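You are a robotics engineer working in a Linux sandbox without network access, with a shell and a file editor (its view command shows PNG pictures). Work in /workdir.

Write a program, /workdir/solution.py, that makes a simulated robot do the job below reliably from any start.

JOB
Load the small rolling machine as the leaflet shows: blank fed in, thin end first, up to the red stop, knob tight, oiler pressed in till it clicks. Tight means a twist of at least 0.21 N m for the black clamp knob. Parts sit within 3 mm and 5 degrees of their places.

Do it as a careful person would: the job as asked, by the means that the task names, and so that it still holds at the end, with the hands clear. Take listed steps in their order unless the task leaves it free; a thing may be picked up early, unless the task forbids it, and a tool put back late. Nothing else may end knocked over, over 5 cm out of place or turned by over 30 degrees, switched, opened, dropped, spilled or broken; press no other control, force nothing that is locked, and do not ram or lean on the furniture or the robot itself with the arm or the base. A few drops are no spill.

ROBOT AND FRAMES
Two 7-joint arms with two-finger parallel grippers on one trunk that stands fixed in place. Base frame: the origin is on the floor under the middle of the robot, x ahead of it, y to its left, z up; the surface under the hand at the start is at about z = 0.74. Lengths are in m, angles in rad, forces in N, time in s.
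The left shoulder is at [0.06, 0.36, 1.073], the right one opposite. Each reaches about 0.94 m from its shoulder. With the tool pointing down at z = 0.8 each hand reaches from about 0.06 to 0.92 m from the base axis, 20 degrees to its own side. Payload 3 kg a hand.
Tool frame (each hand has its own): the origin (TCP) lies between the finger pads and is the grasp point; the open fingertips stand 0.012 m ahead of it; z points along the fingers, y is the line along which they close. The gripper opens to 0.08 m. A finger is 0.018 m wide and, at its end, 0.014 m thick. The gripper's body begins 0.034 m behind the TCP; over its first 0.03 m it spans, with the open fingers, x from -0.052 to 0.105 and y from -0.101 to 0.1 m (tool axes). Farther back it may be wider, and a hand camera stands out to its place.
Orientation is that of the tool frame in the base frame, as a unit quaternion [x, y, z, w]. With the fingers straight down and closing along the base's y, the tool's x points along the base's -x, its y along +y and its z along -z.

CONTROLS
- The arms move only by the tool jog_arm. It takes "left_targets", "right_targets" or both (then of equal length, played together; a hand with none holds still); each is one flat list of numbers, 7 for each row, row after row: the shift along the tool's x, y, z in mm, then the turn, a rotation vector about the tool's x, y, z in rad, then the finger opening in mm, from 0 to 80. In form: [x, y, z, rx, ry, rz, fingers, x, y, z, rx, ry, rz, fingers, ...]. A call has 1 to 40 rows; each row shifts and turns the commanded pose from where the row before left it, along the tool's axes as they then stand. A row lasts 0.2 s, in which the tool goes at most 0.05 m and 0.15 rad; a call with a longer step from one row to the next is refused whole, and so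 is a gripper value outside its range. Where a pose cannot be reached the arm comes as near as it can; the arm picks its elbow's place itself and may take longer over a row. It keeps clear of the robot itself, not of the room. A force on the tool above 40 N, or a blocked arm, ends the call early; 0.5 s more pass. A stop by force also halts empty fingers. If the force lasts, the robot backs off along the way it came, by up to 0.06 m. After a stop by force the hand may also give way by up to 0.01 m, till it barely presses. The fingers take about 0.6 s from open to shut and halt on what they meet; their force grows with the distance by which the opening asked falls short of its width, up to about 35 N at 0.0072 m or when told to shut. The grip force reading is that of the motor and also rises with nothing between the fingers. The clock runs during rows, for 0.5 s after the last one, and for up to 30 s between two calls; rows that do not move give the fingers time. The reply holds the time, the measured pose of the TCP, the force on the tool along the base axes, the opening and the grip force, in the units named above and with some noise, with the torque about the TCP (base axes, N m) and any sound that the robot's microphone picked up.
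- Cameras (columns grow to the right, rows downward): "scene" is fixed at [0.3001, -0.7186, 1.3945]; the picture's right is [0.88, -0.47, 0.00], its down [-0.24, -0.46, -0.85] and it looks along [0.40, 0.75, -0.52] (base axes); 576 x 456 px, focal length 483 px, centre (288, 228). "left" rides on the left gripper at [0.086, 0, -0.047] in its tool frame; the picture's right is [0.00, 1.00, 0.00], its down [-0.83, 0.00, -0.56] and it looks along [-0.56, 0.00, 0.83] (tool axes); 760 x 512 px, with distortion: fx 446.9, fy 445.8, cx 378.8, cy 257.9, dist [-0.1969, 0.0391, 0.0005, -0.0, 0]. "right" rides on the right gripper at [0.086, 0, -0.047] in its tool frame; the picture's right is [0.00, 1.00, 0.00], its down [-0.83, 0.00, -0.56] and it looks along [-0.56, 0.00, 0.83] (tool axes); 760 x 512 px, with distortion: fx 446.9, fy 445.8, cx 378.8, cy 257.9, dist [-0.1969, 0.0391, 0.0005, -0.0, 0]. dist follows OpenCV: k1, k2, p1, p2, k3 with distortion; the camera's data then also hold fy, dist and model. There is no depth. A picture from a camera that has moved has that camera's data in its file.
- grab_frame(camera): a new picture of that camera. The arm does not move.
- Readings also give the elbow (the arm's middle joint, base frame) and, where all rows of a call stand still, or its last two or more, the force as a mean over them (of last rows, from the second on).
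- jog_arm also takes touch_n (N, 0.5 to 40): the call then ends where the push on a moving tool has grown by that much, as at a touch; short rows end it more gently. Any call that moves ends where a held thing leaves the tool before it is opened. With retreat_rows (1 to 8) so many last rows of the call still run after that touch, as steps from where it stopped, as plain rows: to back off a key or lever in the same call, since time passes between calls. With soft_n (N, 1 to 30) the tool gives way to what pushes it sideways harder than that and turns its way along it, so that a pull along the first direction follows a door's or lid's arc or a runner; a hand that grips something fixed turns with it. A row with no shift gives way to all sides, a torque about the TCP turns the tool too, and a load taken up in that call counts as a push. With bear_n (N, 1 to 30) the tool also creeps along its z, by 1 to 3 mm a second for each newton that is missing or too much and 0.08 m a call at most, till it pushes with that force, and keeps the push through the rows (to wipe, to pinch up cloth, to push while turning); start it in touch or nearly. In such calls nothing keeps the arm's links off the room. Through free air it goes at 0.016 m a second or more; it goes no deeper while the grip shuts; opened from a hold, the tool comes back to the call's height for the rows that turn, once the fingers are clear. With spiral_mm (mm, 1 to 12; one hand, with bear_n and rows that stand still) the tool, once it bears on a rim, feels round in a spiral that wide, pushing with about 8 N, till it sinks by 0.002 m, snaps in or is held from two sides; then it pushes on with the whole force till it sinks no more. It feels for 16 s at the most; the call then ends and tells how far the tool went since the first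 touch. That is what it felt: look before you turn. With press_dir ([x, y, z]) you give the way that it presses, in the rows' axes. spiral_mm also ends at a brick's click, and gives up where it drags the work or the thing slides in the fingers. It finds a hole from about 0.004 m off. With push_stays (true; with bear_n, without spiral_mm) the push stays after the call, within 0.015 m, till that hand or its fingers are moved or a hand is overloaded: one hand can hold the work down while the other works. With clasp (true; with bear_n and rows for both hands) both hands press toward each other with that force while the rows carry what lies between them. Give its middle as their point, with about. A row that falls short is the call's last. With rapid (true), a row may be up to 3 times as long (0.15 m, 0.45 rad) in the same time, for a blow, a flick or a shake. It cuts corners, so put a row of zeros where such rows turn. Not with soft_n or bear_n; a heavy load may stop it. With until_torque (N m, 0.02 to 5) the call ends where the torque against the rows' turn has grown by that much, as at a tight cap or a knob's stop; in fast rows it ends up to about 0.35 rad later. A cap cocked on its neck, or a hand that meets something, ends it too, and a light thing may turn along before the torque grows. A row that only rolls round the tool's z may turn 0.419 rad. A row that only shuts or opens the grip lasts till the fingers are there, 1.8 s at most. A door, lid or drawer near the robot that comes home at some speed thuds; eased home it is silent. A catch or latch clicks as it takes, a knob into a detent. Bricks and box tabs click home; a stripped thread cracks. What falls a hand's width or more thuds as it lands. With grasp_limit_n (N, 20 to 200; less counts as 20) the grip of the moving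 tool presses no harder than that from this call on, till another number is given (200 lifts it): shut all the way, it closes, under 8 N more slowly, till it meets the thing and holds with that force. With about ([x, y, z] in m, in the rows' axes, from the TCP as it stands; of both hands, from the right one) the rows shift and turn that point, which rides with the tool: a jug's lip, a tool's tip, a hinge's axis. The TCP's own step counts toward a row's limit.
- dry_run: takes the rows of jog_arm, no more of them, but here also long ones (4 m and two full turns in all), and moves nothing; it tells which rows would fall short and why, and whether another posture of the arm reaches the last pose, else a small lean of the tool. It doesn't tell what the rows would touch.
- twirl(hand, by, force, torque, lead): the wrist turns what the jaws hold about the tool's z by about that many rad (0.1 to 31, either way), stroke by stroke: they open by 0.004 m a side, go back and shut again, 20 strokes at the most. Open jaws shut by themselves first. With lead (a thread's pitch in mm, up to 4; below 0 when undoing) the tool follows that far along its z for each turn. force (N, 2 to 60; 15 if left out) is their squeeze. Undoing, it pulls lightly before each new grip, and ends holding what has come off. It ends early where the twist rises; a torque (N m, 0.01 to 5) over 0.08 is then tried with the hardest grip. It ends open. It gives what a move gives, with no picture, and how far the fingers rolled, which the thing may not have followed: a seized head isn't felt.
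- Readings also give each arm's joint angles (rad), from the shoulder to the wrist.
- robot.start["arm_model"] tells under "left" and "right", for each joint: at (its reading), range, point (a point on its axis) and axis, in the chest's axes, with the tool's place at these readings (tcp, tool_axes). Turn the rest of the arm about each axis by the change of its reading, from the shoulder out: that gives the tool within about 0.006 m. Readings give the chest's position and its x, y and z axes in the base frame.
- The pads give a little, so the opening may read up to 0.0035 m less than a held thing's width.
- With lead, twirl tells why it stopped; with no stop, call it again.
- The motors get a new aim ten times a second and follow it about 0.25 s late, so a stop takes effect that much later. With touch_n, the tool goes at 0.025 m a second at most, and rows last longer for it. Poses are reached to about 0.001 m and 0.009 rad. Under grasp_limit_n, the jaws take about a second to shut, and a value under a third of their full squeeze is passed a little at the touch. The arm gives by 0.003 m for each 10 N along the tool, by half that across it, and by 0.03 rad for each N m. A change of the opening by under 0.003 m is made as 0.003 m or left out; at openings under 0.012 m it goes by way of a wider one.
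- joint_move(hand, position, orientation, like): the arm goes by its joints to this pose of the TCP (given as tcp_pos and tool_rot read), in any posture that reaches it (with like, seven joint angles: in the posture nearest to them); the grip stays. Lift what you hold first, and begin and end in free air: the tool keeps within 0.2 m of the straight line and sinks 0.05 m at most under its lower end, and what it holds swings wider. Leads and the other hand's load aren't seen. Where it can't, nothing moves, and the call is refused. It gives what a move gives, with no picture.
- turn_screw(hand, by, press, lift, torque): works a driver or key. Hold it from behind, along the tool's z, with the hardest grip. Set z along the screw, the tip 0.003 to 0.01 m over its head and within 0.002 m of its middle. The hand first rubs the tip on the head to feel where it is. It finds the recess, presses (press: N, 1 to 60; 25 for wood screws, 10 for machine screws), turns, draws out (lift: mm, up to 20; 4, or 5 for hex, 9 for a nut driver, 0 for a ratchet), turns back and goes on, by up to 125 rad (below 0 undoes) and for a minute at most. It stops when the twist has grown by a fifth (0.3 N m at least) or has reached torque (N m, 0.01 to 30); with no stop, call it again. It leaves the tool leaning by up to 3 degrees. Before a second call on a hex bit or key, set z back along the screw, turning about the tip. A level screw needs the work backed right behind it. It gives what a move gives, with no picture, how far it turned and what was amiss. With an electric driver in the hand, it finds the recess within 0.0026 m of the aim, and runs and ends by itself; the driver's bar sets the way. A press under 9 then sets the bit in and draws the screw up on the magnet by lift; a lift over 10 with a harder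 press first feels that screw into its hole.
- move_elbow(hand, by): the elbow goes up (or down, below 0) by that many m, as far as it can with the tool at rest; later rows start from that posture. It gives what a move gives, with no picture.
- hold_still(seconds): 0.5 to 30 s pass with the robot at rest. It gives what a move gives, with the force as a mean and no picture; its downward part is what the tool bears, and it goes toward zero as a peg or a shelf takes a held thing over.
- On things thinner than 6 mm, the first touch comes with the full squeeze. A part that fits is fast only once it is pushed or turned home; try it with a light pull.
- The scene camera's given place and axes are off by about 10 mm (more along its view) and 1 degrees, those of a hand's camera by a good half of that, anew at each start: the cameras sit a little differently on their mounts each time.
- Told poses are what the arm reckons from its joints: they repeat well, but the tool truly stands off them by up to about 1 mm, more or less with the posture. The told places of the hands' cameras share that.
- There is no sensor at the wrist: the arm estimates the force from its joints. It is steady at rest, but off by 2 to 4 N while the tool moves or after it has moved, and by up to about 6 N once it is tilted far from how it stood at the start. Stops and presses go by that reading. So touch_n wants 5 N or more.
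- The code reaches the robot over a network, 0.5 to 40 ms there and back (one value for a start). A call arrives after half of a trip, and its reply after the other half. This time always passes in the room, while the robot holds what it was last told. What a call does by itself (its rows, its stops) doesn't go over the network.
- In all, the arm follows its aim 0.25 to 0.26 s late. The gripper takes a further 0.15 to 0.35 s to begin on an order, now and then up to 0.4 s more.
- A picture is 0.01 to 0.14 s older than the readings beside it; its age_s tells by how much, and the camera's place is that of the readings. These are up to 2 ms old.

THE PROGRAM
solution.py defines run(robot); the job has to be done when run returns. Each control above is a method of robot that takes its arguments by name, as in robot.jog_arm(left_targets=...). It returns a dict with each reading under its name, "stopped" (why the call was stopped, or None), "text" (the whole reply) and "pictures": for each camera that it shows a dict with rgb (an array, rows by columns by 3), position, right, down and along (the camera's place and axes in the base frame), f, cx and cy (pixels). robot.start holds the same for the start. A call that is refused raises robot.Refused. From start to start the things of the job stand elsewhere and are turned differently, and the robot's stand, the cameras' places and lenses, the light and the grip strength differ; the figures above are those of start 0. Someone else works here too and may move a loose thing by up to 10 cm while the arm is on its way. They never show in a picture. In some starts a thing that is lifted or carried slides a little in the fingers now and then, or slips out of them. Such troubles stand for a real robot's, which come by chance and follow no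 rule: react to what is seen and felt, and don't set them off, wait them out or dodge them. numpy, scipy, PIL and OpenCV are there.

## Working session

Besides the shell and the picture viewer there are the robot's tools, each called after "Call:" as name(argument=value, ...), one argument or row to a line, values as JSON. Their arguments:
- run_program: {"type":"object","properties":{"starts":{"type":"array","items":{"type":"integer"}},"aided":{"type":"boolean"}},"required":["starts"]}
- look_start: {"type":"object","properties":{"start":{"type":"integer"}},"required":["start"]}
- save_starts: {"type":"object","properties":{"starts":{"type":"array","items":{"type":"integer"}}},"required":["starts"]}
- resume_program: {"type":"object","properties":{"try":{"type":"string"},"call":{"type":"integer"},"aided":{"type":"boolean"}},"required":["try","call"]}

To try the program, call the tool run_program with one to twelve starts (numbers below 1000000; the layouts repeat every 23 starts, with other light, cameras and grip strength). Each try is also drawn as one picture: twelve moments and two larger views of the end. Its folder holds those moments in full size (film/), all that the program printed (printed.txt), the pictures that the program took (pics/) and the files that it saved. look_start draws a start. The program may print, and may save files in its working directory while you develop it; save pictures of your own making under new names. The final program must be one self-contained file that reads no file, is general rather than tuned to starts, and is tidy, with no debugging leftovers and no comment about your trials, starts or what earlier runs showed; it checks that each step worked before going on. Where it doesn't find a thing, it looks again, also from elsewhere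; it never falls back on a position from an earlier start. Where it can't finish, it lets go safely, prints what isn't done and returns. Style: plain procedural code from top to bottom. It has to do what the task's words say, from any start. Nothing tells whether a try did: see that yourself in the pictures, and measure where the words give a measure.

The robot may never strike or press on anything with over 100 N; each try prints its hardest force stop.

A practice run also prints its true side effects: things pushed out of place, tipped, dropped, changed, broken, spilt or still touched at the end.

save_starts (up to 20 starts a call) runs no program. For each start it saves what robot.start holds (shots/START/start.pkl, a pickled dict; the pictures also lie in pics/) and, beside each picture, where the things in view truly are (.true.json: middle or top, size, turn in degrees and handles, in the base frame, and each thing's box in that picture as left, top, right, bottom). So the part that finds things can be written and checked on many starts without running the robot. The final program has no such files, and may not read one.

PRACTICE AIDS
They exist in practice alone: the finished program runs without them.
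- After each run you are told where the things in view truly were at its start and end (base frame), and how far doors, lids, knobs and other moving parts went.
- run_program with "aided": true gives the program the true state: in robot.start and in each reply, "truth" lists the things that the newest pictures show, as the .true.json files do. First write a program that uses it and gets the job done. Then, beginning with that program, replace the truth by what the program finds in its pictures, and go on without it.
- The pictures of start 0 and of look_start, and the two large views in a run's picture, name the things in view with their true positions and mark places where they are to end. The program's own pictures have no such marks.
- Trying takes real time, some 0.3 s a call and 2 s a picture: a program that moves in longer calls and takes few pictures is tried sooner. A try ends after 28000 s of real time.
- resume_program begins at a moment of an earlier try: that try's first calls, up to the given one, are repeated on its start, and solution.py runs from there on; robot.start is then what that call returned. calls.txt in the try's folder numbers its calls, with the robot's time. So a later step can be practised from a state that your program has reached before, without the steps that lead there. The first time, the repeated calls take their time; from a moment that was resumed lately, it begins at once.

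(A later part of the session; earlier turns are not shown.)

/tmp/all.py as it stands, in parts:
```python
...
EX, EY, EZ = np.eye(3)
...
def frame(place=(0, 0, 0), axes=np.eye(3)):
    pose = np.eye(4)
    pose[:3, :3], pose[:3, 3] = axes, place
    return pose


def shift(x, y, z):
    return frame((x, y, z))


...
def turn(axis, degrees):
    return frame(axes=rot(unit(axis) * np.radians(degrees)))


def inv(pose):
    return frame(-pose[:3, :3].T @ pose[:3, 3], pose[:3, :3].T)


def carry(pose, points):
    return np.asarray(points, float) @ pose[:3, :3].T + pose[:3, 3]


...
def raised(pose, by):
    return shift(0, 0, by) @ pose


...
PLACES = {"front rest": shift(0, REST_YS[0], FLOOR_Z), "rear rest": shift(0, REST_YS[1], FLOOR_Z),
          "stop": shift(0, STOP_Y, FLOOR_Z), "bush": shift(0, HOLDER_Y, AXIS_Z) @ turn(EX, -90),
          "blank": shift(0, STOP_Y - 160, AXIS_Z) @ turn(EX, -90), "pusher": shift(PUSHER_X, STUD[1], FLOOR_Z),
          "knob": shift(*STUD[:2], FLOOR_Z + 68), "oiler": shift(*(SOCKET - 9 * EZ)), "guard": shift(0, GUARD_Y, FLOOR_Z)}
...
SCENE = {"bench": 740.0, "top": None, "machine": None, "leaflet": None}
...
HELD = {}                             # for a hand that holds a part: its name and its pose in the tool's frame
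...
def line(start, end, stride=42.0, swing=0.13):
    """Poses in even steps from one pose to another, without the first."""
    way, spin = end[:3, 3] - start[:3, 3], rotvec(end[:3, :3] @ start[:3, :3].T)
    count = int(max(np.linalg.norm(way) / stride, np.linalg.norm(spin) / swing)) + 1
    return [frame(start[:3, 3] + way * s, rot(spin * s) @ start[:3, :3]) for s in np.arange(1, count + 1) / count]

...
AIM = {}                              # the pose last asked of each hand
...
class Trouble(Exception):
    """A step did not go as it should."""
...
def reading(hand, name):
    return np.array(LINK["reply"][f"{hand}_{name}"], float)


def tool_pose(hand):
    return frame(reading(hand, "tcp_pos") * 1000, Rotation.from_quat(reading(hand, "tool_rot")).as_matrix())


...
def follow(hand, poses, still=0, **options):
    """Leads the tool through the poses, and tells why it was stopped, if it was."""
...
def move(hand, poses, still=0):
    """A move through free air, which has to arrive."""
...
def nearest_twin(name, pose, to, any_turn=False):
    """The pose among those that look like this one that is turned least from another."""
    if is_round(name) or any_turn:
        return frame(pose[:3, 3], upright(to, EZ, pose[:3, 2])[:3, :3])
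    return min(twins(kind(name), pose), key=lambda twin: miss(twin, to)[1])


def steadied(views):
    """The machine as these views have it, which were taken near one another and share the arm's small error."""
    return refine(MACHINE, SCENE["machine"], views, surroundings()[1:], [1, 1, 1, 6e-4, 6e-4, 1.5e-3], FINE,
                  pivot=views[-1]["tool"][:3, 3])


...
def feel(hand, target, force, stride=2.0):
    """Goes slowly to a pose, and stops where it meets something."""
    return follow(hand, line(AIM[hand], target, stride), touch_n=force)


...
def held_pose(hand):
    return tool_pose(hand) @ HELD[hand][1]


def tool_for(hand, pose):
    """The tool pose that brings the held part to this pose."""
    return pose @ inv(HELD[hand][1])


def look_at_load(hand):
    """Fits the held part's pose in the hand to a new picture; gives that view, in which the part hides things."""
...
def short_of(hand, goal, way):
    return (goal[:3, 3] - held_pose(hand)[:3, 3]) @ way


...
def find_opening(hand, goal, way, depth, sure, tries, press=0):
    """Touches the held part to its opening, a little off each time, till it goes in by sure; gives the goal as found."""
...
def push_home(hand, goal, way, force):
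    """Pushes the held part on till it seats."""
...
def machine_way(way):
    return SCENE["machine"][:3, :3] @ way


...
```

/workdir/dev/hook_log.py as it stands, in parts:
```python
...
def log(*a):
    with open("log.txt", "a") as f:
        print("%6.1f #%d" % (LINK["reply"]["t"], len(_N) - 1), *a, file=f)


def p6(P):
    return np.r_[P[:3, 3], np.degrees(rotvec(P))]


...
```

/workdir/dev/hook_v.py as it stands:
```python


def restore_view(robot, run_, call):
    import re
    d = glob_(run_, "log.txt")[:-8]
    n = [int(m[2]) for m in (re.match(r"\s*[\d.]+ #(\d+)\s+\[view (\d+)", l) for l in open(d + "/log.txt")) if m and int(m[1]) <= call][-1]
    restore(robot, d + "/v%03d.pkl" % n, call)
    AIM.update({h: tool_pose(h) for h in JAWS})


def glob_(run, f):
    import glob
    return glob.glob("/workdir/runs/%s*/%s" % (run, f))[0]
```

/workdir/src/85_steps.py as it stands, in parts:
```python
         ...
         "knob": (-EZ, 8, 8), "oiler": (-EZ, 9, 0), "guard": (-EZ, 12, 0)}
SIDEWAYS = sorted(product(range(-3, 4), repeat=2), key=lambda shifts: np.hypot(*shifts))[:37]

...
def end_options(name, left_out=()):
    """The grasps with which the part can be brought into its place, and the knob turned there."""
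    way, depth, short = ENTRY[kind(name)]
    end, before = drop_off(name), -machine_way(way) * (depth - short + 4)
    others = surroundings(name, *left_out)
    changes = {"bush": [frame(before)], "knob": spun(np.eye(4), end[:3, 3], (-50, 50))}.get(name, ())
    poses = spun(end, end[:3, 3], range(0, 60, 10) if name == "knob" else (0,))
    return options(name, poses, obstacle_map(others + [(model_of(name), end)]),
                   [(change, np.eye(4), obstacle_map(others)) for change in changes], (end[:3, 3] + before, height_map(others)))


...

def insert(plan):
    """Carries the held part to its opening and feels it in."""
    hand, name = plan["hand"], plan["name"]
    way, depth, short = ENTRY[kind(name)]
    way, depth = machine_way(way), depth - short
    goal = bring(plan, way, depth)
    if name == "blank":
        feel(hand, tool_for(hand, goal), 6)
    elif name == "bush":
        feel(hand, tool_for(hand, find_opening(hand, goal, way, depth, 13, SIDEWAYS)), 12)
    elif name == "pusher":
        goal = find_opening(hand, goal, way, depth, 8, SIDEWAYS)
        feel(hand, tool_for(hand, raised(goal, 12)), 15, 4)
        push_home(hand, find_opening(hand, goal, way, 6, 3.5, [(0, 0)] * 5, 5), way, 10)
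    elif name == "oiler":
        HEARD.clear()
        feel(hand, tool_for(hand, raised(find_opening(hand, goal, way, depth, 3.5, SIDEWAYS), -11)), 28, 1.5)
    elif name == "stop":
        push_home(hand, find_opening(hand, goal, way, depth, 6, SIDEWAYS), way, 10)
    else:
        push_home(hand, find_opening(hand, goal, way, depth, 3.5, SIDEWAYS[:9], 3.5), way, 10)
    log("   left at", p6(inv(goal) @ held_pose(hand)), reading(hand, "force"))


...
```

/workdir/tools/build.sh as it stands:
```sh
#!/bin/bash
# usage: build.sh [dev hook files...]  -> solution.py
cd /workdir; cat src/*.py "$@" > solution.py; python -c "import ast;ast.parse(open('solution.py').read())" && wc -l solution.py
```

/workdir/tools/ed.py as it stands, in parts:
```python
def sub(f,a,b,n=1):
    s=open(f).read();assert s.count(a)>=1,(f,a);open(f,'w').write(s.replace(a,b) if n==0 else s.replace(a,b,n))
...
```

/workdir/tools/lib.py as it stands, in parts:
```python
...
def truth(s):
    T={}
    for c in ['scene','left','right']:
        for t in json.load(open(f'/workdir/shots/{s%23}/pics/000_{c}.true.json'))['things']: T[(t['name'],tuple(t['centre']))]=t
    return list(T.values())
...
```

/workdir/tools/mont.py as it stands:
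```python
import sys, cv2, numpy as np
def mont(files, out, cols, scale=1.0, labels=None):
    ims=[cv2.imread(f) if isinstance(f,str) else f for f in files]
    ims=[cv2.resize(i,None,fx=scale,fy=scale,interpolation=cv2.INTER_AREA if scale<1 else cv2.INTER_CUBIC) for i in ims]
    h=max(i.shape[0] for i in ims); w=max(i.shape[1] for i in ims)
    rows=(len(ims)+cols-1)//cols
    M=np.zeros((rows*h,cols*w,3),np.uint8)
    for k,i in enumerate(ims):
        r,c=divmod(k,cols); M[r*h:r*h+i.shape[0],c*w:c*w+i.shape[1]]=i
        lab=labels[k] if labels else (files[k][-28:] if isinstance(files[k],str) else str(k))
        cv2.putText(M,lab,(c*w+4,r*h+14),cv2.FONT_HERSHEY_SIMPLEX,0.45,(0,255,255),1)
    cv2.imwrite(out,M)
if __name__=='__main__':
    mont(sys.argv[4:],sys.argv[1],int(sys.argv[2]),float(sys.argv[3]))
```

```bash
cd /workdir && cat tools/lib.py tools/close.py tools/ed.py tools/pecks.py; cat dev/hook_b.py
```

```text
import sys,pickle,glob,json,time,os
def log(*a): pass
exec(compile(''.join(open(f).read() for f in sorted(glob.glob('/workdir/src/*.py'))),'/tmp/all.py','exec'))
open('/tmp/all.py','w').write(''.join(open(f).read() for f in sorted(glob.glob('/workdir/src/*.py'))))
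sys.path.insert(0,'/workdir/tools')
from mont import mont
np.set_printoptions(suppress=True,precision=2,linewidth=190)
def truth(s):
    T={}
    for c in ['scene','left','right']:
        for t in json.load(open(f'/workdir/shots/{s%23}/pics/000_{c}.true.json'))['things']: T[(t['name'],tuple(t['centre']))]=t
    return list(T.values())
def start_views(s):
    d=pickle.load(open(f'/workdir/shots/{s}/start.pkl','rb'))
    return [make_view(h,d['pictures'][h],frame(np.array(d[h+'_tcp_pos'])*1000,Rotation.from_quat(d[h+'_tool_rot']).as_matrix()),80) for h in('left','right')]
def overlay(v,things,z=1,box=None):
    im=cv2.resize(v['rgb'].clip(0,255).astype(np.uint8)[:,:,::-1],None,fx=z,fy=z,interpolation=cv2.INTER_CUBIC)
    for k,(m,p) in enumerate(things):
        _,_,px,n=seen_edges(m,p,v,things[:k]+things[k+1:])
        for a in px: cv2.circle(im,tuple(np.round(((a+0.5)*z-0.5)*16).astype(int)),10,(255,0,255),-1,cv2.LINE_AA,4)
    if box is not None: im=im[max(0,box[1]*z):box[3]*z,max(0,box[0]*z):box[2]*z]
    return im
def classim(v):
    c=colours(v);im=np.zeros(v['rgb'].shape,np.uint8);im[:]=(255,0,255)
    for k,col in dict(bench=(120,170,190),grey=(200,200,200),black=(0,0,0),gold=(0,220,255),red=(0,0,255),green=(0,200,0),blue=(255,0,0)).items(): im[c[k]]=col
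    im[~v['free']]//=2
    return im
def load_view(f,state=False):
    d=pickle.load(open(f,'rb'));p=dict(d['picture']);p['rgb']=cv2.imdecode(p['rgb'],1)
    if state:
        for k in ('MOUNT','SCENE','PARTS','HELD','BENCH_TINT'): globals()[k].clear();globals()[k].update(d[k])
    return make_view(d['hand'],p,d['tool'],d['opening'])
SHOULDER.update(left=np.array([60,360,1073.]),right=np.array([60,-360,1073.]))
class Fake:
    "kinematic stand-in for offline path tests"
    class Refused(Exception): pass
    def __init__(s,n):
        s.start=pickle.load(open(f'/workdir/shots/{n}/start.pkl','rb'));s.r=dict(s.start);s.rows=0;s.log=[]
    def jog_arm(s,**k):
        for h in('left','right'):
            if h+'_targets' not in k: continue
            P=frame(np.array(s.r[h+'_tcp_pos'])*1000,Rotation.from_quat(s.r[h+'_tool_rot']).as_matrix())
            for r in np.reshape(k[h+'_targets'],(-1,7)):
                assert np.linalg.norm(r[:3])<=50 and np.linalg.norm(r[3:6])<=0.15,r
                P=nudged(P,r[:6]);s.rows+=1;a=posture(h,P[None]);s.log.append((a['reach'][0],abs(a['roll'][0]),a['bend'][0]))
            s.r[h+'_tcp_pos']=P[:3,3]/1000;s.r[h+'_tool_rot']=Rotation.from_matrix(P[:3,:3]).as_quat();s.r[h+'_grip_width']=r[6]/1000
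        return dict(s.r)
    def grab_frame(s,camera): return s.start
MXY={0:(785,150),1:(835,0),2:(785,200),3:(785,-200),4:(835,150),5:(785,200),6:(785,0),7:(785,100),8:(785,150),9:(835,150),10:(785,150),11:(785,100),12:(785,150),13:(835,150),14:(785,50),15:(785,50),16:(835,0),17:(785,50),18:(835,100),19:(785,100),20:(835,0),21:(835,50),22:(785,100)}
SURV={int(d.split('start')[1]):d for d in sorted(glob.glob('/workdir/runs/00[789]_start*')+glob.glob('/workdir/runs/010_start*'))}
def reset():
    for h in MOUNT: MOUNT[h]=np.eye(4)
    BENCH_TINT.clear();PARTS.clear();HELD.clear();SCENE.update(bench=740.,machine=None,leaflet=None)
def load_survey(s):
    reset();vs=[load_view(f'{SURV[s]}/v{i:03d}.pkl') for i in range(12)]
    return vs
def p6(P): return np.r_[P[:3,3],np.degrees(rotvec(P))]
KIND={'green vee rest':'rest','red depth stop':'stop','bronze guide bush':'bush','short steel blank':'blank','blue pusher block':'pusher','clear die guard':'guard','black clamp knob':'knob','brass drip oiler':'oiler'}
def true_pose(t):
    k=KIND[t['name']];y=t['yaw']
    if k in('rest','pusher','guard'): R=turn(EZ,y+90)
    elif k in('stop','knob'): R=turn(EZ,y+(30 if k=='knob' else 0))
    elif k=='bush': R=turn(EZ,y-90)@turn(EX,90+t['tilt'])
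    elif k=='blank': R=turn(EZ,y-90)@turn(EX,90)
    else: R=turn(EZ,(y if t['centre'][2]<0.755 else -90)-90)@turn(EX,90)
    return shift(*(np.array(t['centre'])*1000-carry(R,MODELS[k]['middle'])))@R
def true_parts(s):
    P={}
    for t in truth(s):
        if t['name'] in KIND:
            k=KIND[t['name']]
            P[('front rest' if 'front rest' not in P else 'rear rest') if k=='rest' else k]=true_pose(t)
    return P
def perr(k,A,B):
    d=carry(A,MODELS[k]['middle'])-carry(B,MODELS[k]['middle'])
    a=angle_between(A[:3,2],B[:3,2]) if SECTORS[k]==36 else min(miss(A@turn(EZ,360/SECTORS[k]*i),B)[1] for i in range(SECTORS[k]))
    return d,a
def calibrated(s):
    vs=load_survey(s)
    for h in MOUNT: find_mount(h,vs[:2])
    for v in vs[:2]: colours(v)
    SCENE['machine']=calibrate(spot_machine(vs[2:],740.)[1],vs[2:],[]);SCENE['bench']=SCENE['machine'][2,3]
    return vs[2:]
def true_scene(s):
    reset();SCENE['machine']=shift(*MXY[s%23],740);PARTS.update(true_parts(s))
    L={0:(1088,42,-89),1:(1052,-205,-91),3:(1029,-472,-91),5:(1089,4,-95),7:(1115,-67,-89),8:(1026,-52,-85),13:(1024,12,-99),14:(1058,-151,-88),15:(980,-283,-94),21:(1091,-197,-72),22:(1055,-82,-95)}
    for t in truth(s):
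        if t['name']=='leaflet': L[s]=(t['centre'][0]*1000,t['centre'][1]*1000,t['yaw'])
    x,y,a=L.get(s,(MXY[s][0]+240,MXY[s][1]-190,-90))
    SCENE['leaflet']=shift(x,y,740)@turn(EZ,a+90)@shift(-95,0,0)
    m=PLAN-MXY[s];SCENE['top']=(m[...,0]>-265)&(m[...,0]<300)&(m[...,1]>-560)&(m[...,1]<400)
def lean(T): return angle_between(T[:3,2],-EZ)

def load_state(f):
    d=pickle.load(open(f,'rb'))
    for k in ('MOUNT','SCENE','PARTS','HELD','BENCH_TINT','JAWS','AIM','LAST_SEEN'):
        if k in d: globals()[k].clear();globals()[k].update(d[k])
    DONE[:]=d.get('DONE',[])
def mark_(*a): pass
def getviews(run,c0,c1):
    import re
    d=glob.glob(f'/workdir/runs/{run}*')[0];ns=[]
    for l in open(d+'/log.txt'):
        m=re.match(r'\s*[\d.]+ #(\d+)\s+\[view (\d+)',l)
        if m and c0<=int(m[1])<=c1: ns.append(int(m[2]))
    views=[load_view(d+f'/v{n:03d}.pkl',True) for n in ns]
    DONE[:]=pickle.load(open(d+f'/v{ns[-1]:03d}.pkl','rb'))['DONE']
    for view in views: view["off"] = inv(camera(view)) @ SCENE["machine"] @ inv(steadied([view])) @ camera(view)
    return views
def rehearse(n,k=5,quiet=False):
    out=''
    for _ in range(k):
        t=time.time()
        try:
            m,p,fin=next_move(n)
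            if p is None:
                h,T,push=plan_nudge(m);PARTS[m]=frame(push)@PARTS[m];out+=' nudge(%s,%s,lean %.0f)'%(m,push.round(),lean(T))
            else:
                T=p['start']@inv(p['in_hand']);PARTS[m]=p['end']
                out+=' %s(%s %s %.1f lean %.0f>%.0f tilt %.0f)'%(fin.__name__,m,p['hand'][0],p['cost'],lean(T),lean(p['end']@inv(p['in_hand'])),angle_between(p['end'][:3,2],EZ))
            out+=' %.0fs'%(time.time()-t)
            if fin is put_in: break
        except Trouble as e: out+=' !!%s'%e;break
    return out
exec(open('/workdir/tools/lib.py').read())
def draw(v,pts,z,box,im=None,col=(255,0,255)):
    if im is None: im=cv2.resize((v['rgb'].clip(0,255)/255)**0.7*255,None,fx=z,fy=z,interpolation=cv2.INTER_CUBIC).clip(0,255).astype(np.uint8)[:,:,::-1].copy()
    for a in project(v,pts)[0]: cv2.circle(im,tuple(np.round(((a+0.5)*z-0.5)*16).astype(int)),26,col,-1,cv2.LINE_AA,4)
    return im
def crop(im,z,box): return im[max(0,box[1]*z):box[3]*z,max(0,box[0]*z):box[2]*z]
def load(run,n):
    v=load_view(glob.glob(f'/workdir/runs/{run}*')[0]+f'/v{n:03d}.pkl',True)
    held=[(model_of(nm),v['tool']@ih) for nm,ih in HELD.values()]
    SCENE['machine']=steadied([{**v,'fingers':v['fingers']+held}])
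    return v,held
def around(v,pts,m=12):
    p=project(v,pts)[0];return [int(x) for x in (*np.maximum(p.min(0)-m,0),*np.minimum(p.max(0)+m,(760,512)))]
def tile(ims,h=520):
    cv2.imwrite('/tmp/o.png',np.hstack([cv2.resize(i,None,fx=h/i.shape[0],fy=h/i.shape[0],interpolation=cv2.INTER_AREA) for i in ims]))
def show(v,model,pose,z=6,m=12,others=None):
    _,pts,_,_=seen_edges(model,pose,v,[] if others is None else others)
    return crop(draw(v,pts,z,None),z,around(v,carry(pose,model['corners']),m))
import re
def views_of(run,c0,c1):
    out=[]
    for l in open(glob.glob(f'/workdir/runs/{run}*')[0]+'/log.txt'):
        m=re.match(r'\s*[\d.]+ #(\d+)\s+\[view (\d+)',l)
        if m and c0<=int(m[1])<=c1: out.append(int(m[2]))
    return out
def sub(f,a,b,n=1):
    s=open(f).read();assert s.count(a)>=1,(f,a);open(f,'w').write(s.replace(a,b) if n==0 else s.replace(a,b,n))
G='src/10_geom.py';M='src/20_models.py';V='src/30_see.py';R='src/40_room.py';O='src/50_move.py';F='src/60_find.py';P='src/70_plan.py';A='src/80_act.py';S='src/85_steps.py';J='src/90_job.py'
import sys,glob,re
for d in sorted(sum([glob.glob(f'/workdir/runs/{r}*/log.txt') for r in sys.argv[1:]],[])):
    cur=None;out=[];seq=[]
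    for l in open(d):
        m=re.search(r'in hand (.*?) \d',l)
        if m: cur=m[1]
        m=re.search(r'peck .* in (-?[\d.]+)',l)
        if m: seq.append(m[1])
        if seq and ('left at' in l or 'TROUBLE' in l):
            out.append(cur.split()[-1]+':'+','.join(seq if len(seq)<14 else seq[:8]+['..%d..'%len(seq)]+seq[-3:])+('!' if 'TROUBLE' in l else ''));seq=[]
    print(d.split('/')[-2],' '.join(out))


def run(robot):
    restore_view(robot, "030_start41", 521)
    hand = list(HELD)[0]
    rng = np.random.default_rng(0)
    machine = steadied([look_at_load(hand)])
    goal = nearest_twin("guard", machine @ PLACES["guard"], held_pose(hand))
    def at(x, z): return tool_for(hand, shift(x, 0, 12 + z) @ goal)
    for side in (1, -1):
      h0 = HELD[hand][1]
      for dx in np.arange(-2.0, 1.3, 0.3):
        move(hand, [raised(AIM[hand], 15.5 - (inv(goal) @ AIM[hand] @ HELD[hand][1])[2, 3]), at(dx - 2 * side, 3.5)])
        move(hand, [at(dx - 2 * side, 3.5)])
        a, b = at(dx + 0.6 * side, -1), at(dx + 0.6 * side, -6)
        st = follow(hand, line(AIM[hand], a, 1.4) + line(a, b, 2.2), touch_n=6)
        r = p6(inv(goal) @ held_pose(hand))
        print("%d %.1f: %.1f %.1f in %.1f %s" % (side, dx, r[0], r[1], 12 - r[2], "T" if st else ""), end=" | ")
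      move(hand, [raised(AIM[hand], 15.5 - (inv(goal) @ AIM[hand] @ HELD[hand][1])[2, 3])], still=1)
      look_at_load(hand)
      print(p6(HELD[hand][1] @ inv(h0))[3:])
```

```bash
cd /workdir && python - <<'E'
exec(open('tools/lib.py').read())
seen=set()
for s in (0,3):
  for t in truth(s):
    if t['name'] not in seen: seen.add(t['name']);print(t['name'],t.get('size'),t['centre'],{k:v for k,v in t.items() if k not in('name','size','centre','box')})
E
tools/lg 030_start41 "===== guard" 200 | head -40; python tools/pecks.py 02 030
```

```text
green vee rest [0.024, 0.04, 0.057] [0.545, 0.207, 0.769] {'yaw': -159.0, 'tilt': 0, 'foot_top_z': [0.74, 0.797]}
red depth stop [0.026, 0.026, 0.112] [0.642, 0.34, 0.796] {'yaw': -84.0, 'tilt': 0, 'foot_top_z': [0.74, 0.852]}
bronze guide bush [0.038, 0.034, 0.034] [0.678, 0.431, 0.756] {'yaw': 61.0, 'tilt': 9, 'foot_top_z': [0.736, 0.775]}
short steel blank [0.3, 0.014, 0.014] [0.685, -0.07, 0.766] {'yaw': -90.0, 'tilt': 0, 'foot_top_z': [0.759, 0.773]}
blue pusher block [0.053, 0.05, 0.068] [0.56, -0.096, 0.774] {'yaw': -103.0, 'tilt': 0, 'foot_top_z': [0.74, 0.808]}
clear die guard [0.056, 0.178, 0.126] [0.786, -0.327, 0.803] {'yaw': -129.0, 'tilt': 0, 'foot_top_z': [0.74, 0.866]}
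black clamp knob [0.033, 0.033, 0.024] [0.617, -0.227, 0.752] {'yaw': -140.0, 'tilt': 0, 'foot_top_z': [0.74, 0.764]}
brass drip oiler [0.024, 0.024, 0.046] [0.574, 0.325, 0.752] {'yaw': -116.0, 'tilt': 90, 'foot_top_z': [0.74, 0.764]}
 848.0 #485 ===== guard call 485
 848.0 #485 plan guard via None guard None direct inf detour 13.6
 859.1 #488 again guard 0.65 [705.13 -431.39 739.91 -0.17 -0.04 -120.02] [0.47 0.05]
 862.8 #491 down None [-0.94 0.13 -0.09 0.32 0.31 0.07] [-0.5 -0.2 0.7]
 864.7 #492 grip 23.3 24 29.6 [0. 0. 0.8]
 866.5 #494 in hand guard 0.66 0.66 [-0.7 0.61 -0.05 0.07 0.01 0.] [-0.75 0.62 -0.02 0.07 0.06 0.02]
 869.6 #496 in hand guard 0.65 0.65 [-0.5 0.63 -0.32 -0.04 0.01 -0.09] [-0.53 0.64 -0.3 -0.05 0.05 -0.08]
 869.6 #496 machine [-0.03 0.74 0.05] [0. 0. -0.01]
 869.6 #496 off [23.62 0.13]
 873.4 #500 in hand guard 0.66 0.66 [0.35 0.13 0.29 -0.01 0.01 0.01] [0.35 0.13 0.29 -0.01 0.02 0.01]
 873.4 #500 machine [0.03 0.96 -0.25] [-0. 0. -0.02]
 873.4 #500 off [0.89 0.14]
 881.7 #506 again guard 0.64 [645.83 -259.54 739.99 0.03 0.1 90.] [1.42 0.07]
 881.7 #506 plan guard via None guard left direct 8.7 detour inf
 893.6 #509 again guard 0.67 [647.05 -259.88 740.09 0.03 0.08 89.97] [1.27 0.04]
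 897.5 #512 down None [0.01 0.91 0.51 -0.21 0.2 0.15] [0.3 0.9 -1.6]
 899.0 #513 grip 23.3 24 29.9 [0. 1.5 -1.9]
 900.8 #515 in hand guard 0.41 0.41 [0.08 0.03 0.16 0.09 0.01 -0.22] [0.08 0.02 0.17 0.09 0.02 -0.23]
 900.8 #515 slid guard 0.41 [0.08 0.02 0.17 0.09 0.01 -0.23]
 907.9 #517 in hand guard 0.46 0.46 [1.37 0.59 -0.61 0.14 0.04 -0.04] [1.36 0.55 -0.6 0.13 0.07 -0.06]
 907.9 #517 machine [-0.76 0.12 -0.4] [-0.01 0.01 0.04]
 907.9 #517 off [86.64 0.17]
 914.2 #521 in hand guard 0.49 0.49 [-0.11 0.37 0.16 0.05 0.02 0.09] [-0.12 0.35 0.17 0.05 0.05 0.08]
 914.2 #521 machine [-1.12 0.11 -0.11] [-0.03 -0. -0.02]
 914.2 #521 off [1.13 0.21]
 917.1 #523 peck [0. 0. 0.] True in -0.1 [0.15 -0.06 12.13 -0.06 -0.22 0.27] [-0.8 -0.2 1.1]
 919.5 #525 peck [-1. 0. 0.] True in -0.6 [-0.18 0.17 12.63 -0.05 -0.06 0.34] [-0.2 -0.2 0.]
 922.0 #527 peck [1. 0. 0.] True in -0.5 [-0.18 0.07 12.53 -0.05 -0.06 0.34] [-0.3 0.9 -0.6]
 924.3 #529 peck [0. -1. 0.] True in -0.0 [-0.29 0.19 12.04 -0.19 -0.01 0.23] [0.8 1.3 0.9]
 925.3 #531 in hand guard 0.49 0.50 [-0.11 -0.12 0.01 0. 0.06 0.22] [-0.14 -0.17 0.04 -0.01 0.14 0.17]
 928.3 #533 peck [0. 1. 0.] True in -0.5 [-0.33 0.86 12.46 0.17 -0.11 0.09] [-0.6 0.4 0.4]
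 930.6 #535 peck [0. 0. -0.57] True in -0.7 [-0.08 0.75 12.66 0.22 -0.13 0.04] [0.6 -0.5 0.1]
 932.9 #537 peck [0. 0. 0.57] True in -0.3 [-0.24 0.66 12.26 0.31 0.04 0.12] [1.2 0.3 -1.6]
 935.3 #539 peck [-1. -1. 0.] True in -0.8 [0.09 0.44 12.76 0.02 -0.07 0.08] [-0.1 -0.6 -1.9]
 937.5 #541 peck [-1. 1. 0.] True in -0.8 [0.29 0.26 12.76 0.07 -0.17 0.07] [-0.2 0.1 -0.5]
 938.5 #543 in hand guard 0.50 0.51 [0.06 0.29 0.01 -0.07 0.1 -0.02] [0.03 0.21 0.04 -0.08 0.21 -0.08]
 941.2 #545 peck [1. -1. 0.] True in -0.4 [0.09 0.64 12.43 0.11 -0.01 0.13] [0. 0. 0.9]
 943.3 #547 peck [1. 1. 0.] True in -0.6 [0.39 0.34 12.63 0.11 -0.01 0.13] [0.3 -1.3 0.4]
 945.7 #549 peck [-1. 0. -0.57] True in -0.5 [0.15 0.42 12.53 0.06 -0.08 0.07] [-1. 0.6 -1.4]
 948.1 #551 peck [-1. 0. 0.57] True in -0.6 [-0.03 0.11 12.63 0.05 -0. 0.28] [-2.3 1.3 -1.5]
020_start6 
021_start6 
022_start6 
023_start6 oiler:6.1! oiler:6.2! oiler:6.0! oiler:5.4! oiler:0.4,0.9,-1.2,-0.5,0.4,1.1,4.7! oiler:5.9!
024_start6 oiler:5.6 guard:0.6,8.0
025_start12 rest:6.0
025_start14 rest:5.5 rest:5.6 stop:1.7,7.6
025_start17 rest:5.5 rest:5.3 stop:7.6 bush:14.5
025_start4 rest:1.5,5.5 rest:5.4 stop:8.1 bush:13.3
026_start0 
027_start12 rest:4.9 rest:5.5 stop:8.3 bush:15.5 pusher:10.1,5.1 oiler:5.9 guard:1.0,0.1,0.2,1.0,0.7,1.0,0.9,0.3,..14..,0.1,0.4,8.5
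027_start14 rest:5.5 rest:5.6
027_start17 rest:1.1,5.6 rest:0.6,5.2
027_start4 rest:4.7 rest:1.3,4.7 stop:8.3 bush:16.0
028_start17 stop:9.0 bush:5.8,14.8 pusher:9.6,1.5,1.5,1.6,0.2,1.5,-0.2,1.3!
030_start24 rest:5.9 rest:3.5 stop:8.2 bush:6.9,5.8,6.0,14.5
030_start25 rest:5.1
030_start33 rest:1.7,4.7 rest:5.6 stop:8.1 bush:14.5 pusher:10.8,1.2,1.5,1.1,1.1,1.2,1.2,1.3,..28..,1.7,1.4,1.5! pusher:10.9,1.7,1.3,5.9 oiler:5.7 guard:-0.0,-0.3,-0.0,-0.0,8.6
030_start41 rest:5.7 rest:5.6 stop:1.1,7.6 bush:1.4,1.0,14.4 pusher:10.3,1.7,1.6,1.5,1.8,1.3,1.0,1.1,..28..,1.3,1.2,1.1! pusher:10.7,1.3,5.6 oiler:5.3 guard:-0.1,-0.6,-0.5,-0.0,-0.5,-0.7,-0.3,-0.8,..60..,-0.4,-0.2,-0.4! guard:8.0
```

```bash
cd /workdir && cat > dev/hook_b.py <<'E'


def run(robot):
    restore_view(robot, "030_start41", 521)
    hand = list(HELD)[0]
    machine = steadied([look_at_load(hand)])
    goal = nearest_twin("guard", machine @ PLACES["guard"], held_pose(hand))
    print("tool axes in machine", (inv(machine) @ tool_pose(hand))[:3, :3].T.ravel())
    M = frame(goal[:3, 3], machine[:3, :3])
    def at(x, y, z, tilt):
        c = M @ shift(0, -28 * np.sign(tilt), 0)
        return tool_for(hand, shift(x, y * np.sign(tilt), 12 + z) @ c @ turn(EX, tilt) @ inv(c) @ goal)
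    def corner(tilt):
        P = held_pose(hand) @ inv(goal) @ M
        return carry(inv(M) @ P, [(-86.5, -28 * np.sign(tilt), 0), (86.5, -28 * np.sign(tilt), 0)]) - [(-86.5, -28 * np.sign(tilt), 12), (86.5, -28 * np.sign(tilt), 12)]
    for tilt in (4, -4):
      h0 = HELD[hand][1]
      for dx in (-2, -1.5, -1, -0.5, 0, 0.5, 1, 1.5):
        move(hand, [raised(AIM[hand], 4)] * 1 + line(raised(AIM[hand], 4), at(dx, 2.5, 3.5, tilt), 4, 0.03))
        move(hand, [at(dx, 2.5, 2.5, tilt)])
        st = feel(hand, at(dx, 2.5, -3, tilt), 6, 2.2)
        c = corner(tilt)
        print("%d %.1f:" % (tilt, dx), c[0].round(1), c[1].round(1), "T" if st else "")
      move(hand, [raised(AIM[hand], 6)], still=1)
      look_at_load(hand)
      print(p6(HELD[hand][1] @ inv(h0))[3:])
E
tools/build.sh dev/hook_log.py dev/hook_v.py dev/hook_b.py
```

```text
2344 solution.py
```

Call:
resume_program(
  try="030_start41",
  call=521,
)

```text
start 41: the program ran to its end; ended at 966 s after 53 calls; force stops 0; side effects: die guard is still touched; picture: runs/038_start41/film.png
truly, at the start (base frame, m): green vee rest middle [0.669, -0.044, 0.769], turned -92.0 degrees; green vee rest middle [0.652, -0.15, 0.769], turned 43.0 degrees; red depth stop middle [0.613, 0.153, 0.796], turned -55.0 degrees; bronze guide bush middle [0.646, 0.036, 0.756], turned -30.0 degrees; short steel blank middle [0.735, -0.12, 0.766], turned -90.0 degrees; blue pusher block middle [0.659, -0.322, 0.774], turned -150.0 degrees; clear die guard middle [0.855, -0.261, 0.803], turned 96.0 degrees; black clamp knob middle [0.609, -0.063, 0.752], turned -78.0 degrees; brass drip oiler middle [0.578, 0.101, 0.752], turned 167.0 degrees
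truly, at the end (base frame, m): green vee rest middle [0.835, -0.098, 0.785], turned -90.0 degrees; green vee rest middle [0.835, -0.002, 0.785], turned 90.0 degrees; red depth stop middle [0.835, 0.19, 0.812], turned -90.0 degrees; bronze guide bush middle [0.835, 0.087, 0.81], turned -90.0 degrees; short steel blank middle [0.835, 0.029, 0.81], turned -90.0 degrees; blue pusher block middle [0.846, -0.149, 0.79], turned -90.0 degrees; clear die guard middle [0.836, 0.146, 0.838], turned -90.0 degrees; black clamp knob middle [0.858, -0.158, 0.836], turned -149.0 degrees; brass drip oiler middle [0.835, 0.093, 0.864], turned -171.0 degrees; leaflet middle [1.089, -0.146, 0.873], turned -84.0 degrees
tool axes in machine [-0.47 -0.81 -0.34 -0.86  0.5   0.    0.17  0.29 -0.94]
4 -2.0: [-0.8  2.1  0.1] [-0.8  2.8  0.2] 
4 -1.5: [-0.9  2.  -3.7] [-0.9  3.1 -3.7] 
4 -1.0: [-1.2  2.1 -3.3] [-1.2  3.  -3.9] 
4 -0.5: [-0.9  2.4 -2.8] [-0.9  3.4 -3.7] 
4 0.0: [-0.4  2.6 -2.5] [-0.4  3.6 -3.4] 
4 0.5: [ 0.1  2.2 -2.6] [ 0.1  2.9 -3.3] 
4 1.0: [1.  2.8 0.2] [ 1.   3.5 -0.3] 
4 1.5: [2.2 1.1 0. ] [ 2.2  2.2 -0.3] T
[ 0.08 -0.09 -0.02]
-4 -2.0: [-1.7 -2.1  0.4] [-1.7 -1.4  0.2] T
-4 -1.5: [-1.5 -2.   0.1] [-1.5 -1.1 -0.2] 
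-4 -1.0: [-1.2 -1.9  0.3] [-1.2 -1.5 -0. ] 
-4 -0.5: [-1.1 -2.4  0.4] [-1.1 -1.8 -0. ] T
-4 0.0: [-0.8 -2.1 -3.2] [-0.8 -1.5 -3.9] 
-4 0.5: [-0.4 -2.7 -2.3] [-0.5 -2.  -3.1] 
-4 1.0: [-0.1 -2.3 -2.5] [-0.2 -1.6 -3.3] 
-4 1.5: [ 0.7 -3.3  0.3] [ 0.7 -2.7 -0.1] T
[-0.02 -0.17 -0.05]
```

```bash
cd /workdir && python - <<'E'
exec(open('tools/ed.py').read())
sub(S,'''def insert(plan):''','''def tipped(goal, x, y, z, tilt):
    """The change that tips the guard about its feet's near corners, and sets these so far off their slots' rims."""
    corner = frame(goal[:3, 3], SCENE["machine"][:3, :3]) @ shift(0, -28, 0)
    return corner @ shift(x, y, 12 + z) @ turn(EX, tilt) @ inv(corner)


def tip_in(hand, goal):
    """Sets the guard's feet into their slots corners first, and rights it against the slots' ends; gives the goal as found."""
    def tool(*place):
        return tool_for(hand, tipped(goal, *place) @ goal)

    for x in (0, -1, 1, -2, 2, -0.5, 0.5, -1.5, 1.5, -3, 3):
        move(hand, line(AIM[hand], tool(x, 3, 2.5, TIP), 4, 0.03))
        feel(hand, tool(x, 3, -4, TIP), 6, 2.2)
        log("   tip", x, p6(inv(tool(x, 3, 0, TIP) @ HELD[hand][1]) @ held_pose(hand)), reading(hand, "force"))
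        if tool_pose(hand)[2, 3] < tool(x, 3, -2.2, TIP)[2, 3]:
            follow(hand, [tool(x, y, -4, TIP) for y in (1.5, 0, -1.5)] + [tool(x, -1.5, -4 - s, TIP * (1 - s / 3)) for s in (1, 2, 3)],
                   touch_n=9)
            log("   righted", p6(inv(goal) @ held_pose(hand)), reading(hand, "force"))
            if short_of(hand, goal, -EZ) < 7:
                return frame(machine_way(EX) * x) @ goal
        move(hand, line(AIM[hand], raised(AIM[hand], 7), 3.6), still=1)
        look_at_load(hand)
    raise Trouble("the guard does not go into its slots")


def insert(plan):''')
sub(S,'''SIDEWAYS = ''','''TIP = 4.5                             # the degrees by which the guard is tipped as it enters
SIDEWAYS = ''')
sub(S,'''    else:
        push_home(hand, find_opening(hand, goal, way, depth, 3.5, SIDEWAYS[:9], 3.5), way, 10)''','''    elif name == "guard":
        push_home(hand, tip_in(hand, goal), way, 10)
    else:
        push_home(hand, find_opening(hand, goal, way, depth, 3.5, SIDEWAYS[:9], 3.5), way, 10)''')
sub(S,'''(-50, 50))}.get(name, ())''','''(-50, 50)),
               "guard": [tipped(end, 0, 3, -4, TIP)]}.get(name, ())''')
E
cat > dev/hook_b.py <<'E'


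def run(robot):
    restore_view(robot, "030_start41", 521)
    hand = list(HELD)[0]
    machine = steadied([look_at_load(hand)])
    goal = nearest_twin("guard", machine @ PLACES["guard"], held_pose(hand))
    for ex, ey, eyaw in ((0, 0, 0), (0, 1, 0.4), (0, -1, -0.4), (-1, 1, -0.6), (1, -1, 0.6), (-0.5, 0.5, 0.8), (-0.5, -0.5, -0.8)):
        h0 = HELD[hand][1]
        g = shift(ex, ey, 0) @ goal @ turn(EZ, eyaw)
        n = len(_N)
        try:
            push_home(hand, tip_in(hand, g), -EZ, 10)
            print("ok", ex, ey, eyaw, len(_N) - n, p6(inv(goal) @ held_pose(hand)), p6(HELD[hand][1] @ inv(h0))[3:])
        except Trouble as t:
            print(t)
        follow(hand, line(AIM[hand], tool_pose(hand)))
        move(hand, line(AIM[hand], raised(AIM[hand], 16), 3), still=1)
        look_at_load(hand)
E
tools/build.sh dev/hook_log.py dev/hook_v.py dev/hook_b.py
```

```text
2367 solution.py
```

Call:
resume_program(
  try="030_start41",
  call=521,
)

```text
start 41: the program ran to its end; ended at 1101 s after 162 calls; force stops 0; side effects: die guard is still touched; picture: runs/039_start41/film.png
truly, at the start (base frame, m): green vee rest middle [0.669, -0.044, 0.769], turned -92.0 degrees; green vee rest middle [0.652, -0.15, 0.769], turned 43.0 degrees; red depth stop middle [0.613, 0.153, 0.796], turned -55.0 degrees; bronze guide bush middle [0.646, 0.036, 0.756], turned -30.0 degrees; short steel blank middle [0.735, -0.12, 0.766], turned -90.0 degrees; blue pusher block middle [0.659, -0.322, 0.774], turned -150.0 degrees; clear die guard middle [0.855, -0.261, 0.803], turned 96.0 degrees; black clamp knob middle [0.609, -0.063, 0.752], turned -78.0 degrees; brass drip oiler middle [0.578, 0.101, 0.752], turned 167.0 degrees
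truly, at the end (base frame, m): green vee rest middle [0.835, -0.098, 0.785], turned -90.0 degrees; green vee rest middle [0.835, -0.002, 0.785], turned 90.0 degrees; red depth stop middle [0.835, 0.19, 0.812], turned -90.0 degrees; bronze guide bush middle [0.835, 0.087, 0.81], turned -90.0 degrees; short steel blank middle [0.835, 0.029, 0.81], turned -90.0 degrees; blue pusher block middle [0.846, -0.149, 0.79], turned -90.0 degrees; clear die guard middle [0.836, 0.144, 0.835], turned -90.0 degrees; black clamp knob middle [0.858, -0.158, 0.836], turned -149.0 degrees; brass drip oiler middle [0.835, 0.093, 0.864], turned -171.0 degrees; leaflet middle [1.089, -0.146, 0.873], turned -84.0 degrees
ok 0 0 0 5 [ 0.25 -0.59  0.16  0.15  0.11  0.27] [-0.08 -0.15  0.05]
ok 0 1 0.4 14 [ 0.64 -0.02  0.1  -0.09  0.11  0.28] [ 0.01 -2.13  0.46]
ok 0 -1 -0.4 5 [-0.09 -0.27  0.35  0.18  0.07 -0.03] [-0.27 -0.16 -0.29]
the guard does not go into its slots
ok 1 -1 0.6 5 [ 0.63  0.18  0.3   0.8  -0.07  0.2 ] [-0.15 -0.85  0.22]
the guard does not go into its slots
ok -0.5 -0.5 -0.8 14 [ 0.76  0.15  0.33  0.53 -0.03 -0.25] [-0.59 -2.49 -1.07]
```

```bash
cd /workdir && tools/lg 039 | grep "tip\|righted\|home" | head -50
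```

```text
 917.2 #524 tip 0 [-0.27 -0.18 -3.81 0.09 0.08 0.21] [0.3 0.1 -1.1]
 919.0 #525 righted [-0.69 -1.48 5.07 0.18 0.23 0.23] [-0.5 0.4 -1.6]
 920.9 #526 home False short 0.3 [1.2 0.4 6.6]
 927.2 #532 tip 0 [0.04 -0.46 -4.52 0.02 0.02 0.27] [0.5 0.8 -1.1]
 929.1 #533 righted [-0.74 -3.83 8.87 1.42 0.13 -0.16] [-1.9 -0.3 1.2]
 934.7 #537 tip -1 [0.1 -0.62 0.31 -0.29 -0.02 -0.02] [-1.3 -0.8 -0.6]
 938.6 #541 tip 1 [-0.42 -0.79 -3.54 -0.19 0.22 -0.05] [-1. 1.3 -1.6]
 940.4 #542 righted [-0.01 -1.8 4.32 -0.18 0.26 0.22] [-1.2 0.5 -0.8]
 942.4 #543 home False short 0.1 [-4.8 0.3 5.5]
 948.7 #549 tip 0 [-0.13 0.36 -4.23 0.12 -0.1 -0.18] [1.8 -0.2 -1.5]
 950.6 #550 righted [-0.45 -1.03 4.4 0.11 -0.04 0.01] [-2.3 -1.4 -1.8]
 952.5 #551 home False short 0.3 [-1.9 -0.9 5.5]
 959.2 #557 tip 0 [0.14 -0.94 -0.31 -0.44 0.08 0.05] [-1.4 -1.3 -2.1]
 963.3 #561 tip -1 [-0.12 1.07 0.27 0.11 0.06 0.] [-0.6 0.3 -0.1]
 967.0 #565 tip 1 [-0.13 0.48 -3.77 0.22 0.1 0.06] [-1.9 0.1 -1.6]
 969.0 #566 righted [0.78 -1.1 10.75 0.99 0.26 0.07] [-0.4 -1.6 -1.2]
 973.5 #570 tip -2 [0.79 -0.67 -0.14 -0.58 0.03 0.06] [0.2 -0.1 0.]
 977.6 #574 tip 2 [-0.45 -0.17 -3.67 0.01 0.1 -0.03] [-1.7 -1.2 -1.5]
 979.5 #575 righted [0.75 -1.6 10.84 1.24 0.27 -0.3] [-0.5 0. 1.]
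 983.5 #579 tip -0.5 [0.44 -1.25 0.21 -0.6 -0.01 0.06] [1.1 -0.4 2.1]
 987.4 #583 tip 0.5 [0.28 -1.78 -2.87 -0.45 0.05 0.01] [0.1 0.9 -1.4]
 989.6 #584 righted [0.03 -2.02 11.47 0.15 0.37 -0.18] [1.6 -1.7 -1.8]
 994.2 #588 tip -1.5 [0.47 -0.79 -0.23 -0.49 0.12 -0.38] [-0.9 -0.7 -0.9]
 997.9 #592 tip 1.5 [-0.33 -0.35 -3.43 -0.33 0.16 -0.27] [-2.6 0.1 -1.1]
 999.9 #593 righted [1.06 -1.84 10.3 0.77 0.53 -0.35] [0.6 0. -0.8]
1003.6 #597 tip -3 [1.24 -0.8 -0.18 -0.54 -0.18 -0.29] [-2.5 1.4 1.8]
1007.8 #601 tip 3 [0.55 -1.01 0.17 -0.08 0. -0.23] [0.2 2.6 0.8]
1015.7 #608 tip 0 [-0.57 -0.61 -4.01 -0.08 0.1 -0.16] [-2.2 -0.8 -0.9]
1017.4 #609 righted [-0.97 -0.41 4.55 0.33 0.28 -0.47] [-1.3 -1.6 -2.1]
1019.8 #610 home True short 0.5 [-0.8 -0.7 -0.3]
1026.0 #616 tip 0 [0.09 0.15 -3.63 0.09 0.19 -0.08] [-0.4 -1. -2.4]
1028.1 #617 righted [-0.84 -2. 9.9 1.08 0.28 -0.29] [-3.7 -0.2 2.3]
1031.7 #621 tip -1 [0.85 0.14 -3.57 0.15 0.11 -0.1] [1.1 0.8 -2.5]
1033.7 #622 righted [-1.41 -3.3 9.14 0.88 0.2 -0.47] [-2.5 -0.2 0.4]
1037.7 #626 tip 1 [0.59 -0.68 -0.16 -0.5 -0.07 -0.01] [-0.9 -0.8 -0.8]
1042.2 #630 tip -2 [0.85 -0.57 -0.31 -0.49 -0.13 -0.06] [-0.8 -0.3 0.8]
1046.2 #634 tip 2 [0.85 -0.99 -0.47 -0.4 -0.1 -0.09] [-0.2 0. -0.5]
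1050.1 #638 tip -0.5 [0.65 -0.67 -3.86 -0.1 -0.06 -0.13] [-0.9 0.8 -1.3]
1052.2 #639 righted [-1.23 -3.12 9.03 0.91 0.04 -0.65] [-4.5 -0.9 0.5]
1055.9 #643 tip 0.5 [0.35 0.1 -4.11 -0.08 -0.09 0.11] [-0.5 -0.7 -0.7]
1057.9 #644 righted [-1.13 -3.39 8.95 1.24 -0.09 -0.31] [-3.4 -1.8 1.6]
1061.7 #648 tip -1.5 [0.36 -0.41 -0.09 -0.47 -0.14 -0.03] [-0.6 0.1 -0.9]
1065.3 #652 tip 1.5 [-0.1 0.02 -3.82 0.01 -0.1 -0.11] [-1.3 0.1 -0.9]
1067.4 #653 righted [0.34 -3.06 9.73 1.18 -0.06 -0.36] [-3.1 -1. 1.8]
1071.3 #657 tip -3 [-0.12 -0.05 -0.2 -0.43 -0.06 0.09] [-0.8 0.9 4.5]
1075.6 #661 tip 3 [-0.14 -0.79 -0.16 -0.31 0.01 0.06] [-1.8 0.5 1.1]
1083.6 #668 tip 0 [0.56 0.05 -3.96 -0.24 0. -0.18] [-0.3 -0.5 -1.5]
1085.7 #669 righted [-0.08 -1.81 10.8 0.44 0.24 -0.17] [0.7 -0.6 -1.3]
1090.0 #673 tip -1 [1.09 -1.3 0.4 -0.19 -0.01 -0.32] [-0.4 -0.2 -1.6]
1093.6 #677 tip 1 [-0.38 -0.75 -4.52 0.12 0.3 -0.23] [-0.5 0.1 -2.5]
```

```bash
cd /workdir && python - <<'E'
exec(open('tools/ed.py').read())
s=open(S).read()
a=s.index('    for x in (0, -1, 1, -2, 2, -0.5');b=s.index('            log("   righted"')
s=s[:a]+'''    for x in (0, -1, 1, -2, 2, -0.5, 0.5, -1.5, 1.5, -3, 3):
        move(hand, line(AIM[hand], tool(x, 2.5, 2.5, TIP), 4, 0.03))
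        feel(hand, tool(x, 2.5, -3, TIP), 6, 2.2)
        log("   tip", x, p6(inv(tool(x, 2.5, 0, TIP) @ HELD[hand][1]) @ held_pose(hand)), reading(hand, "force"))
        if tool_pose(hand)[2, 3] < tool(x, 2.5, -1.7, TIP)[2, 3]:
            follow(hand, [tool(x, y, -2.5, TIP) for y in (1, -0.5, -2, -3.5)]
                   + [tool(x, -3.5, -2.5, TIP * s) for s in (0.75, 0.5, 0.25, 0)])
            log("   level", p6(inv(goal) @ held_pose(hand)), reading(hand, "force"))
            follow(hand, [tool(x, -3, -4, 0), tool(x, -2, -5.5, 0), tool(x, -1, -7, 0)], touch_n=9)
'''+s[b:]
open(S,'w').write(s)
E
tools/build.sh dev/hook_log.py dev/hook_v.py dev/hook_b.py
```

```text
2369 solution.py
```

Call:
resume_program(
  try="030_start41",
  call=521,
)

```text
start 41: the program ran to its end; ended at 1007 s after 76 calls; force stops 0; side effects: die guard is still touched; picture: runs/040_start41/film.png
truly, at the start (base frame, m): green vee rest middle [0.669, -0.044, 0.769], turned -92.0 degrees; green vee rest middle [0.652, -0.15, 0.769], turned 43.0 degrees; red depth stop middle [0.613, 0.153, 0.796], turned -55.0 degrees; bronze guide bush middle [0.646, 0.036, 0.756], turned -30.0 degrees; short steel blank middle [0.735, -0.12, 0.766], turned -90.0 degrees; blue pusher block middle [0.659, -0.322, 0.774], turned -150.0 degrees; clear die guard middle [0.855, -0.261, 0.803], turned 96.0 degrees; black clamp knob middle [0.609, -0.063, 0.752], turned -78.0 degrees; brass drip oiler middle [0.578, 0.101, 0.752], turned 167.0 degrees
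truly, at the end (base frame, m): green vee rest middle [0.835, -0.098, 0.785], turned -90.0 degrees; green vee rest middle [0.835, -0.002, 0.785], turned 90.0 degrees; red depth stop middle [0.835, 0.19, 0.812], turned -90.0 degrees; bronze guide bush middle [0.835, 0.087, 0.81], turned -90.0 degrees; short steel blank middle [0.835, 0.029, 0.81], turned -90.0 degrees; blue pusher block middle [0.846, -0.149, 0.79], turned -90.0 degrees; clear die guard middle [0.835, 0.144, 0.834], turned -90.0 degrees; black clamp knob middle [0.858, -0.158, 0.836], turned -149.0 degrees; brass drip oiler middle [0.835, 0.093, 0.864], turned -171.0 degrees; leaflet middle [1.089, -0.146, 0.873], turned -84.0 degrees
ok 0 0 0 6 [ 0.45 -0.03  0.05 -0.08  0.03  0.  ] [-0.05 -0.1   0.03]
ok 0 1 0.4 6 [0.42 0.63 0.11 0.01 0.   0.03] [0.24 0.   0.82]
ok 0 -1 -0.4 6 [ 0.13 -0.35  0.26  0.21  0.07 -0.04] [-0.22 -0.17  0.04]
ok -1 1 -0.6 14 [ 0.36  0.71  0.   -0.02 -0.06 -0.13] [-0.04  0.07  0.  ]
ok 1 -1 0.6 10 [ 0.27 -0.29  0.45  0.38  0.11  0.04] [-0.16 -0.04  0.61]
ok -0.5 0.5 0.8 6 [ 0.02  0.66  0.22  0.06  0.02 -0.11] [0.27 0.01 1.12]
ok -0.5 -0.5 -0.8 6 [-0.03 -0.07  0.18  0.12  0.04 -0.25] [-0.13 -0.12 -0.04]
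```

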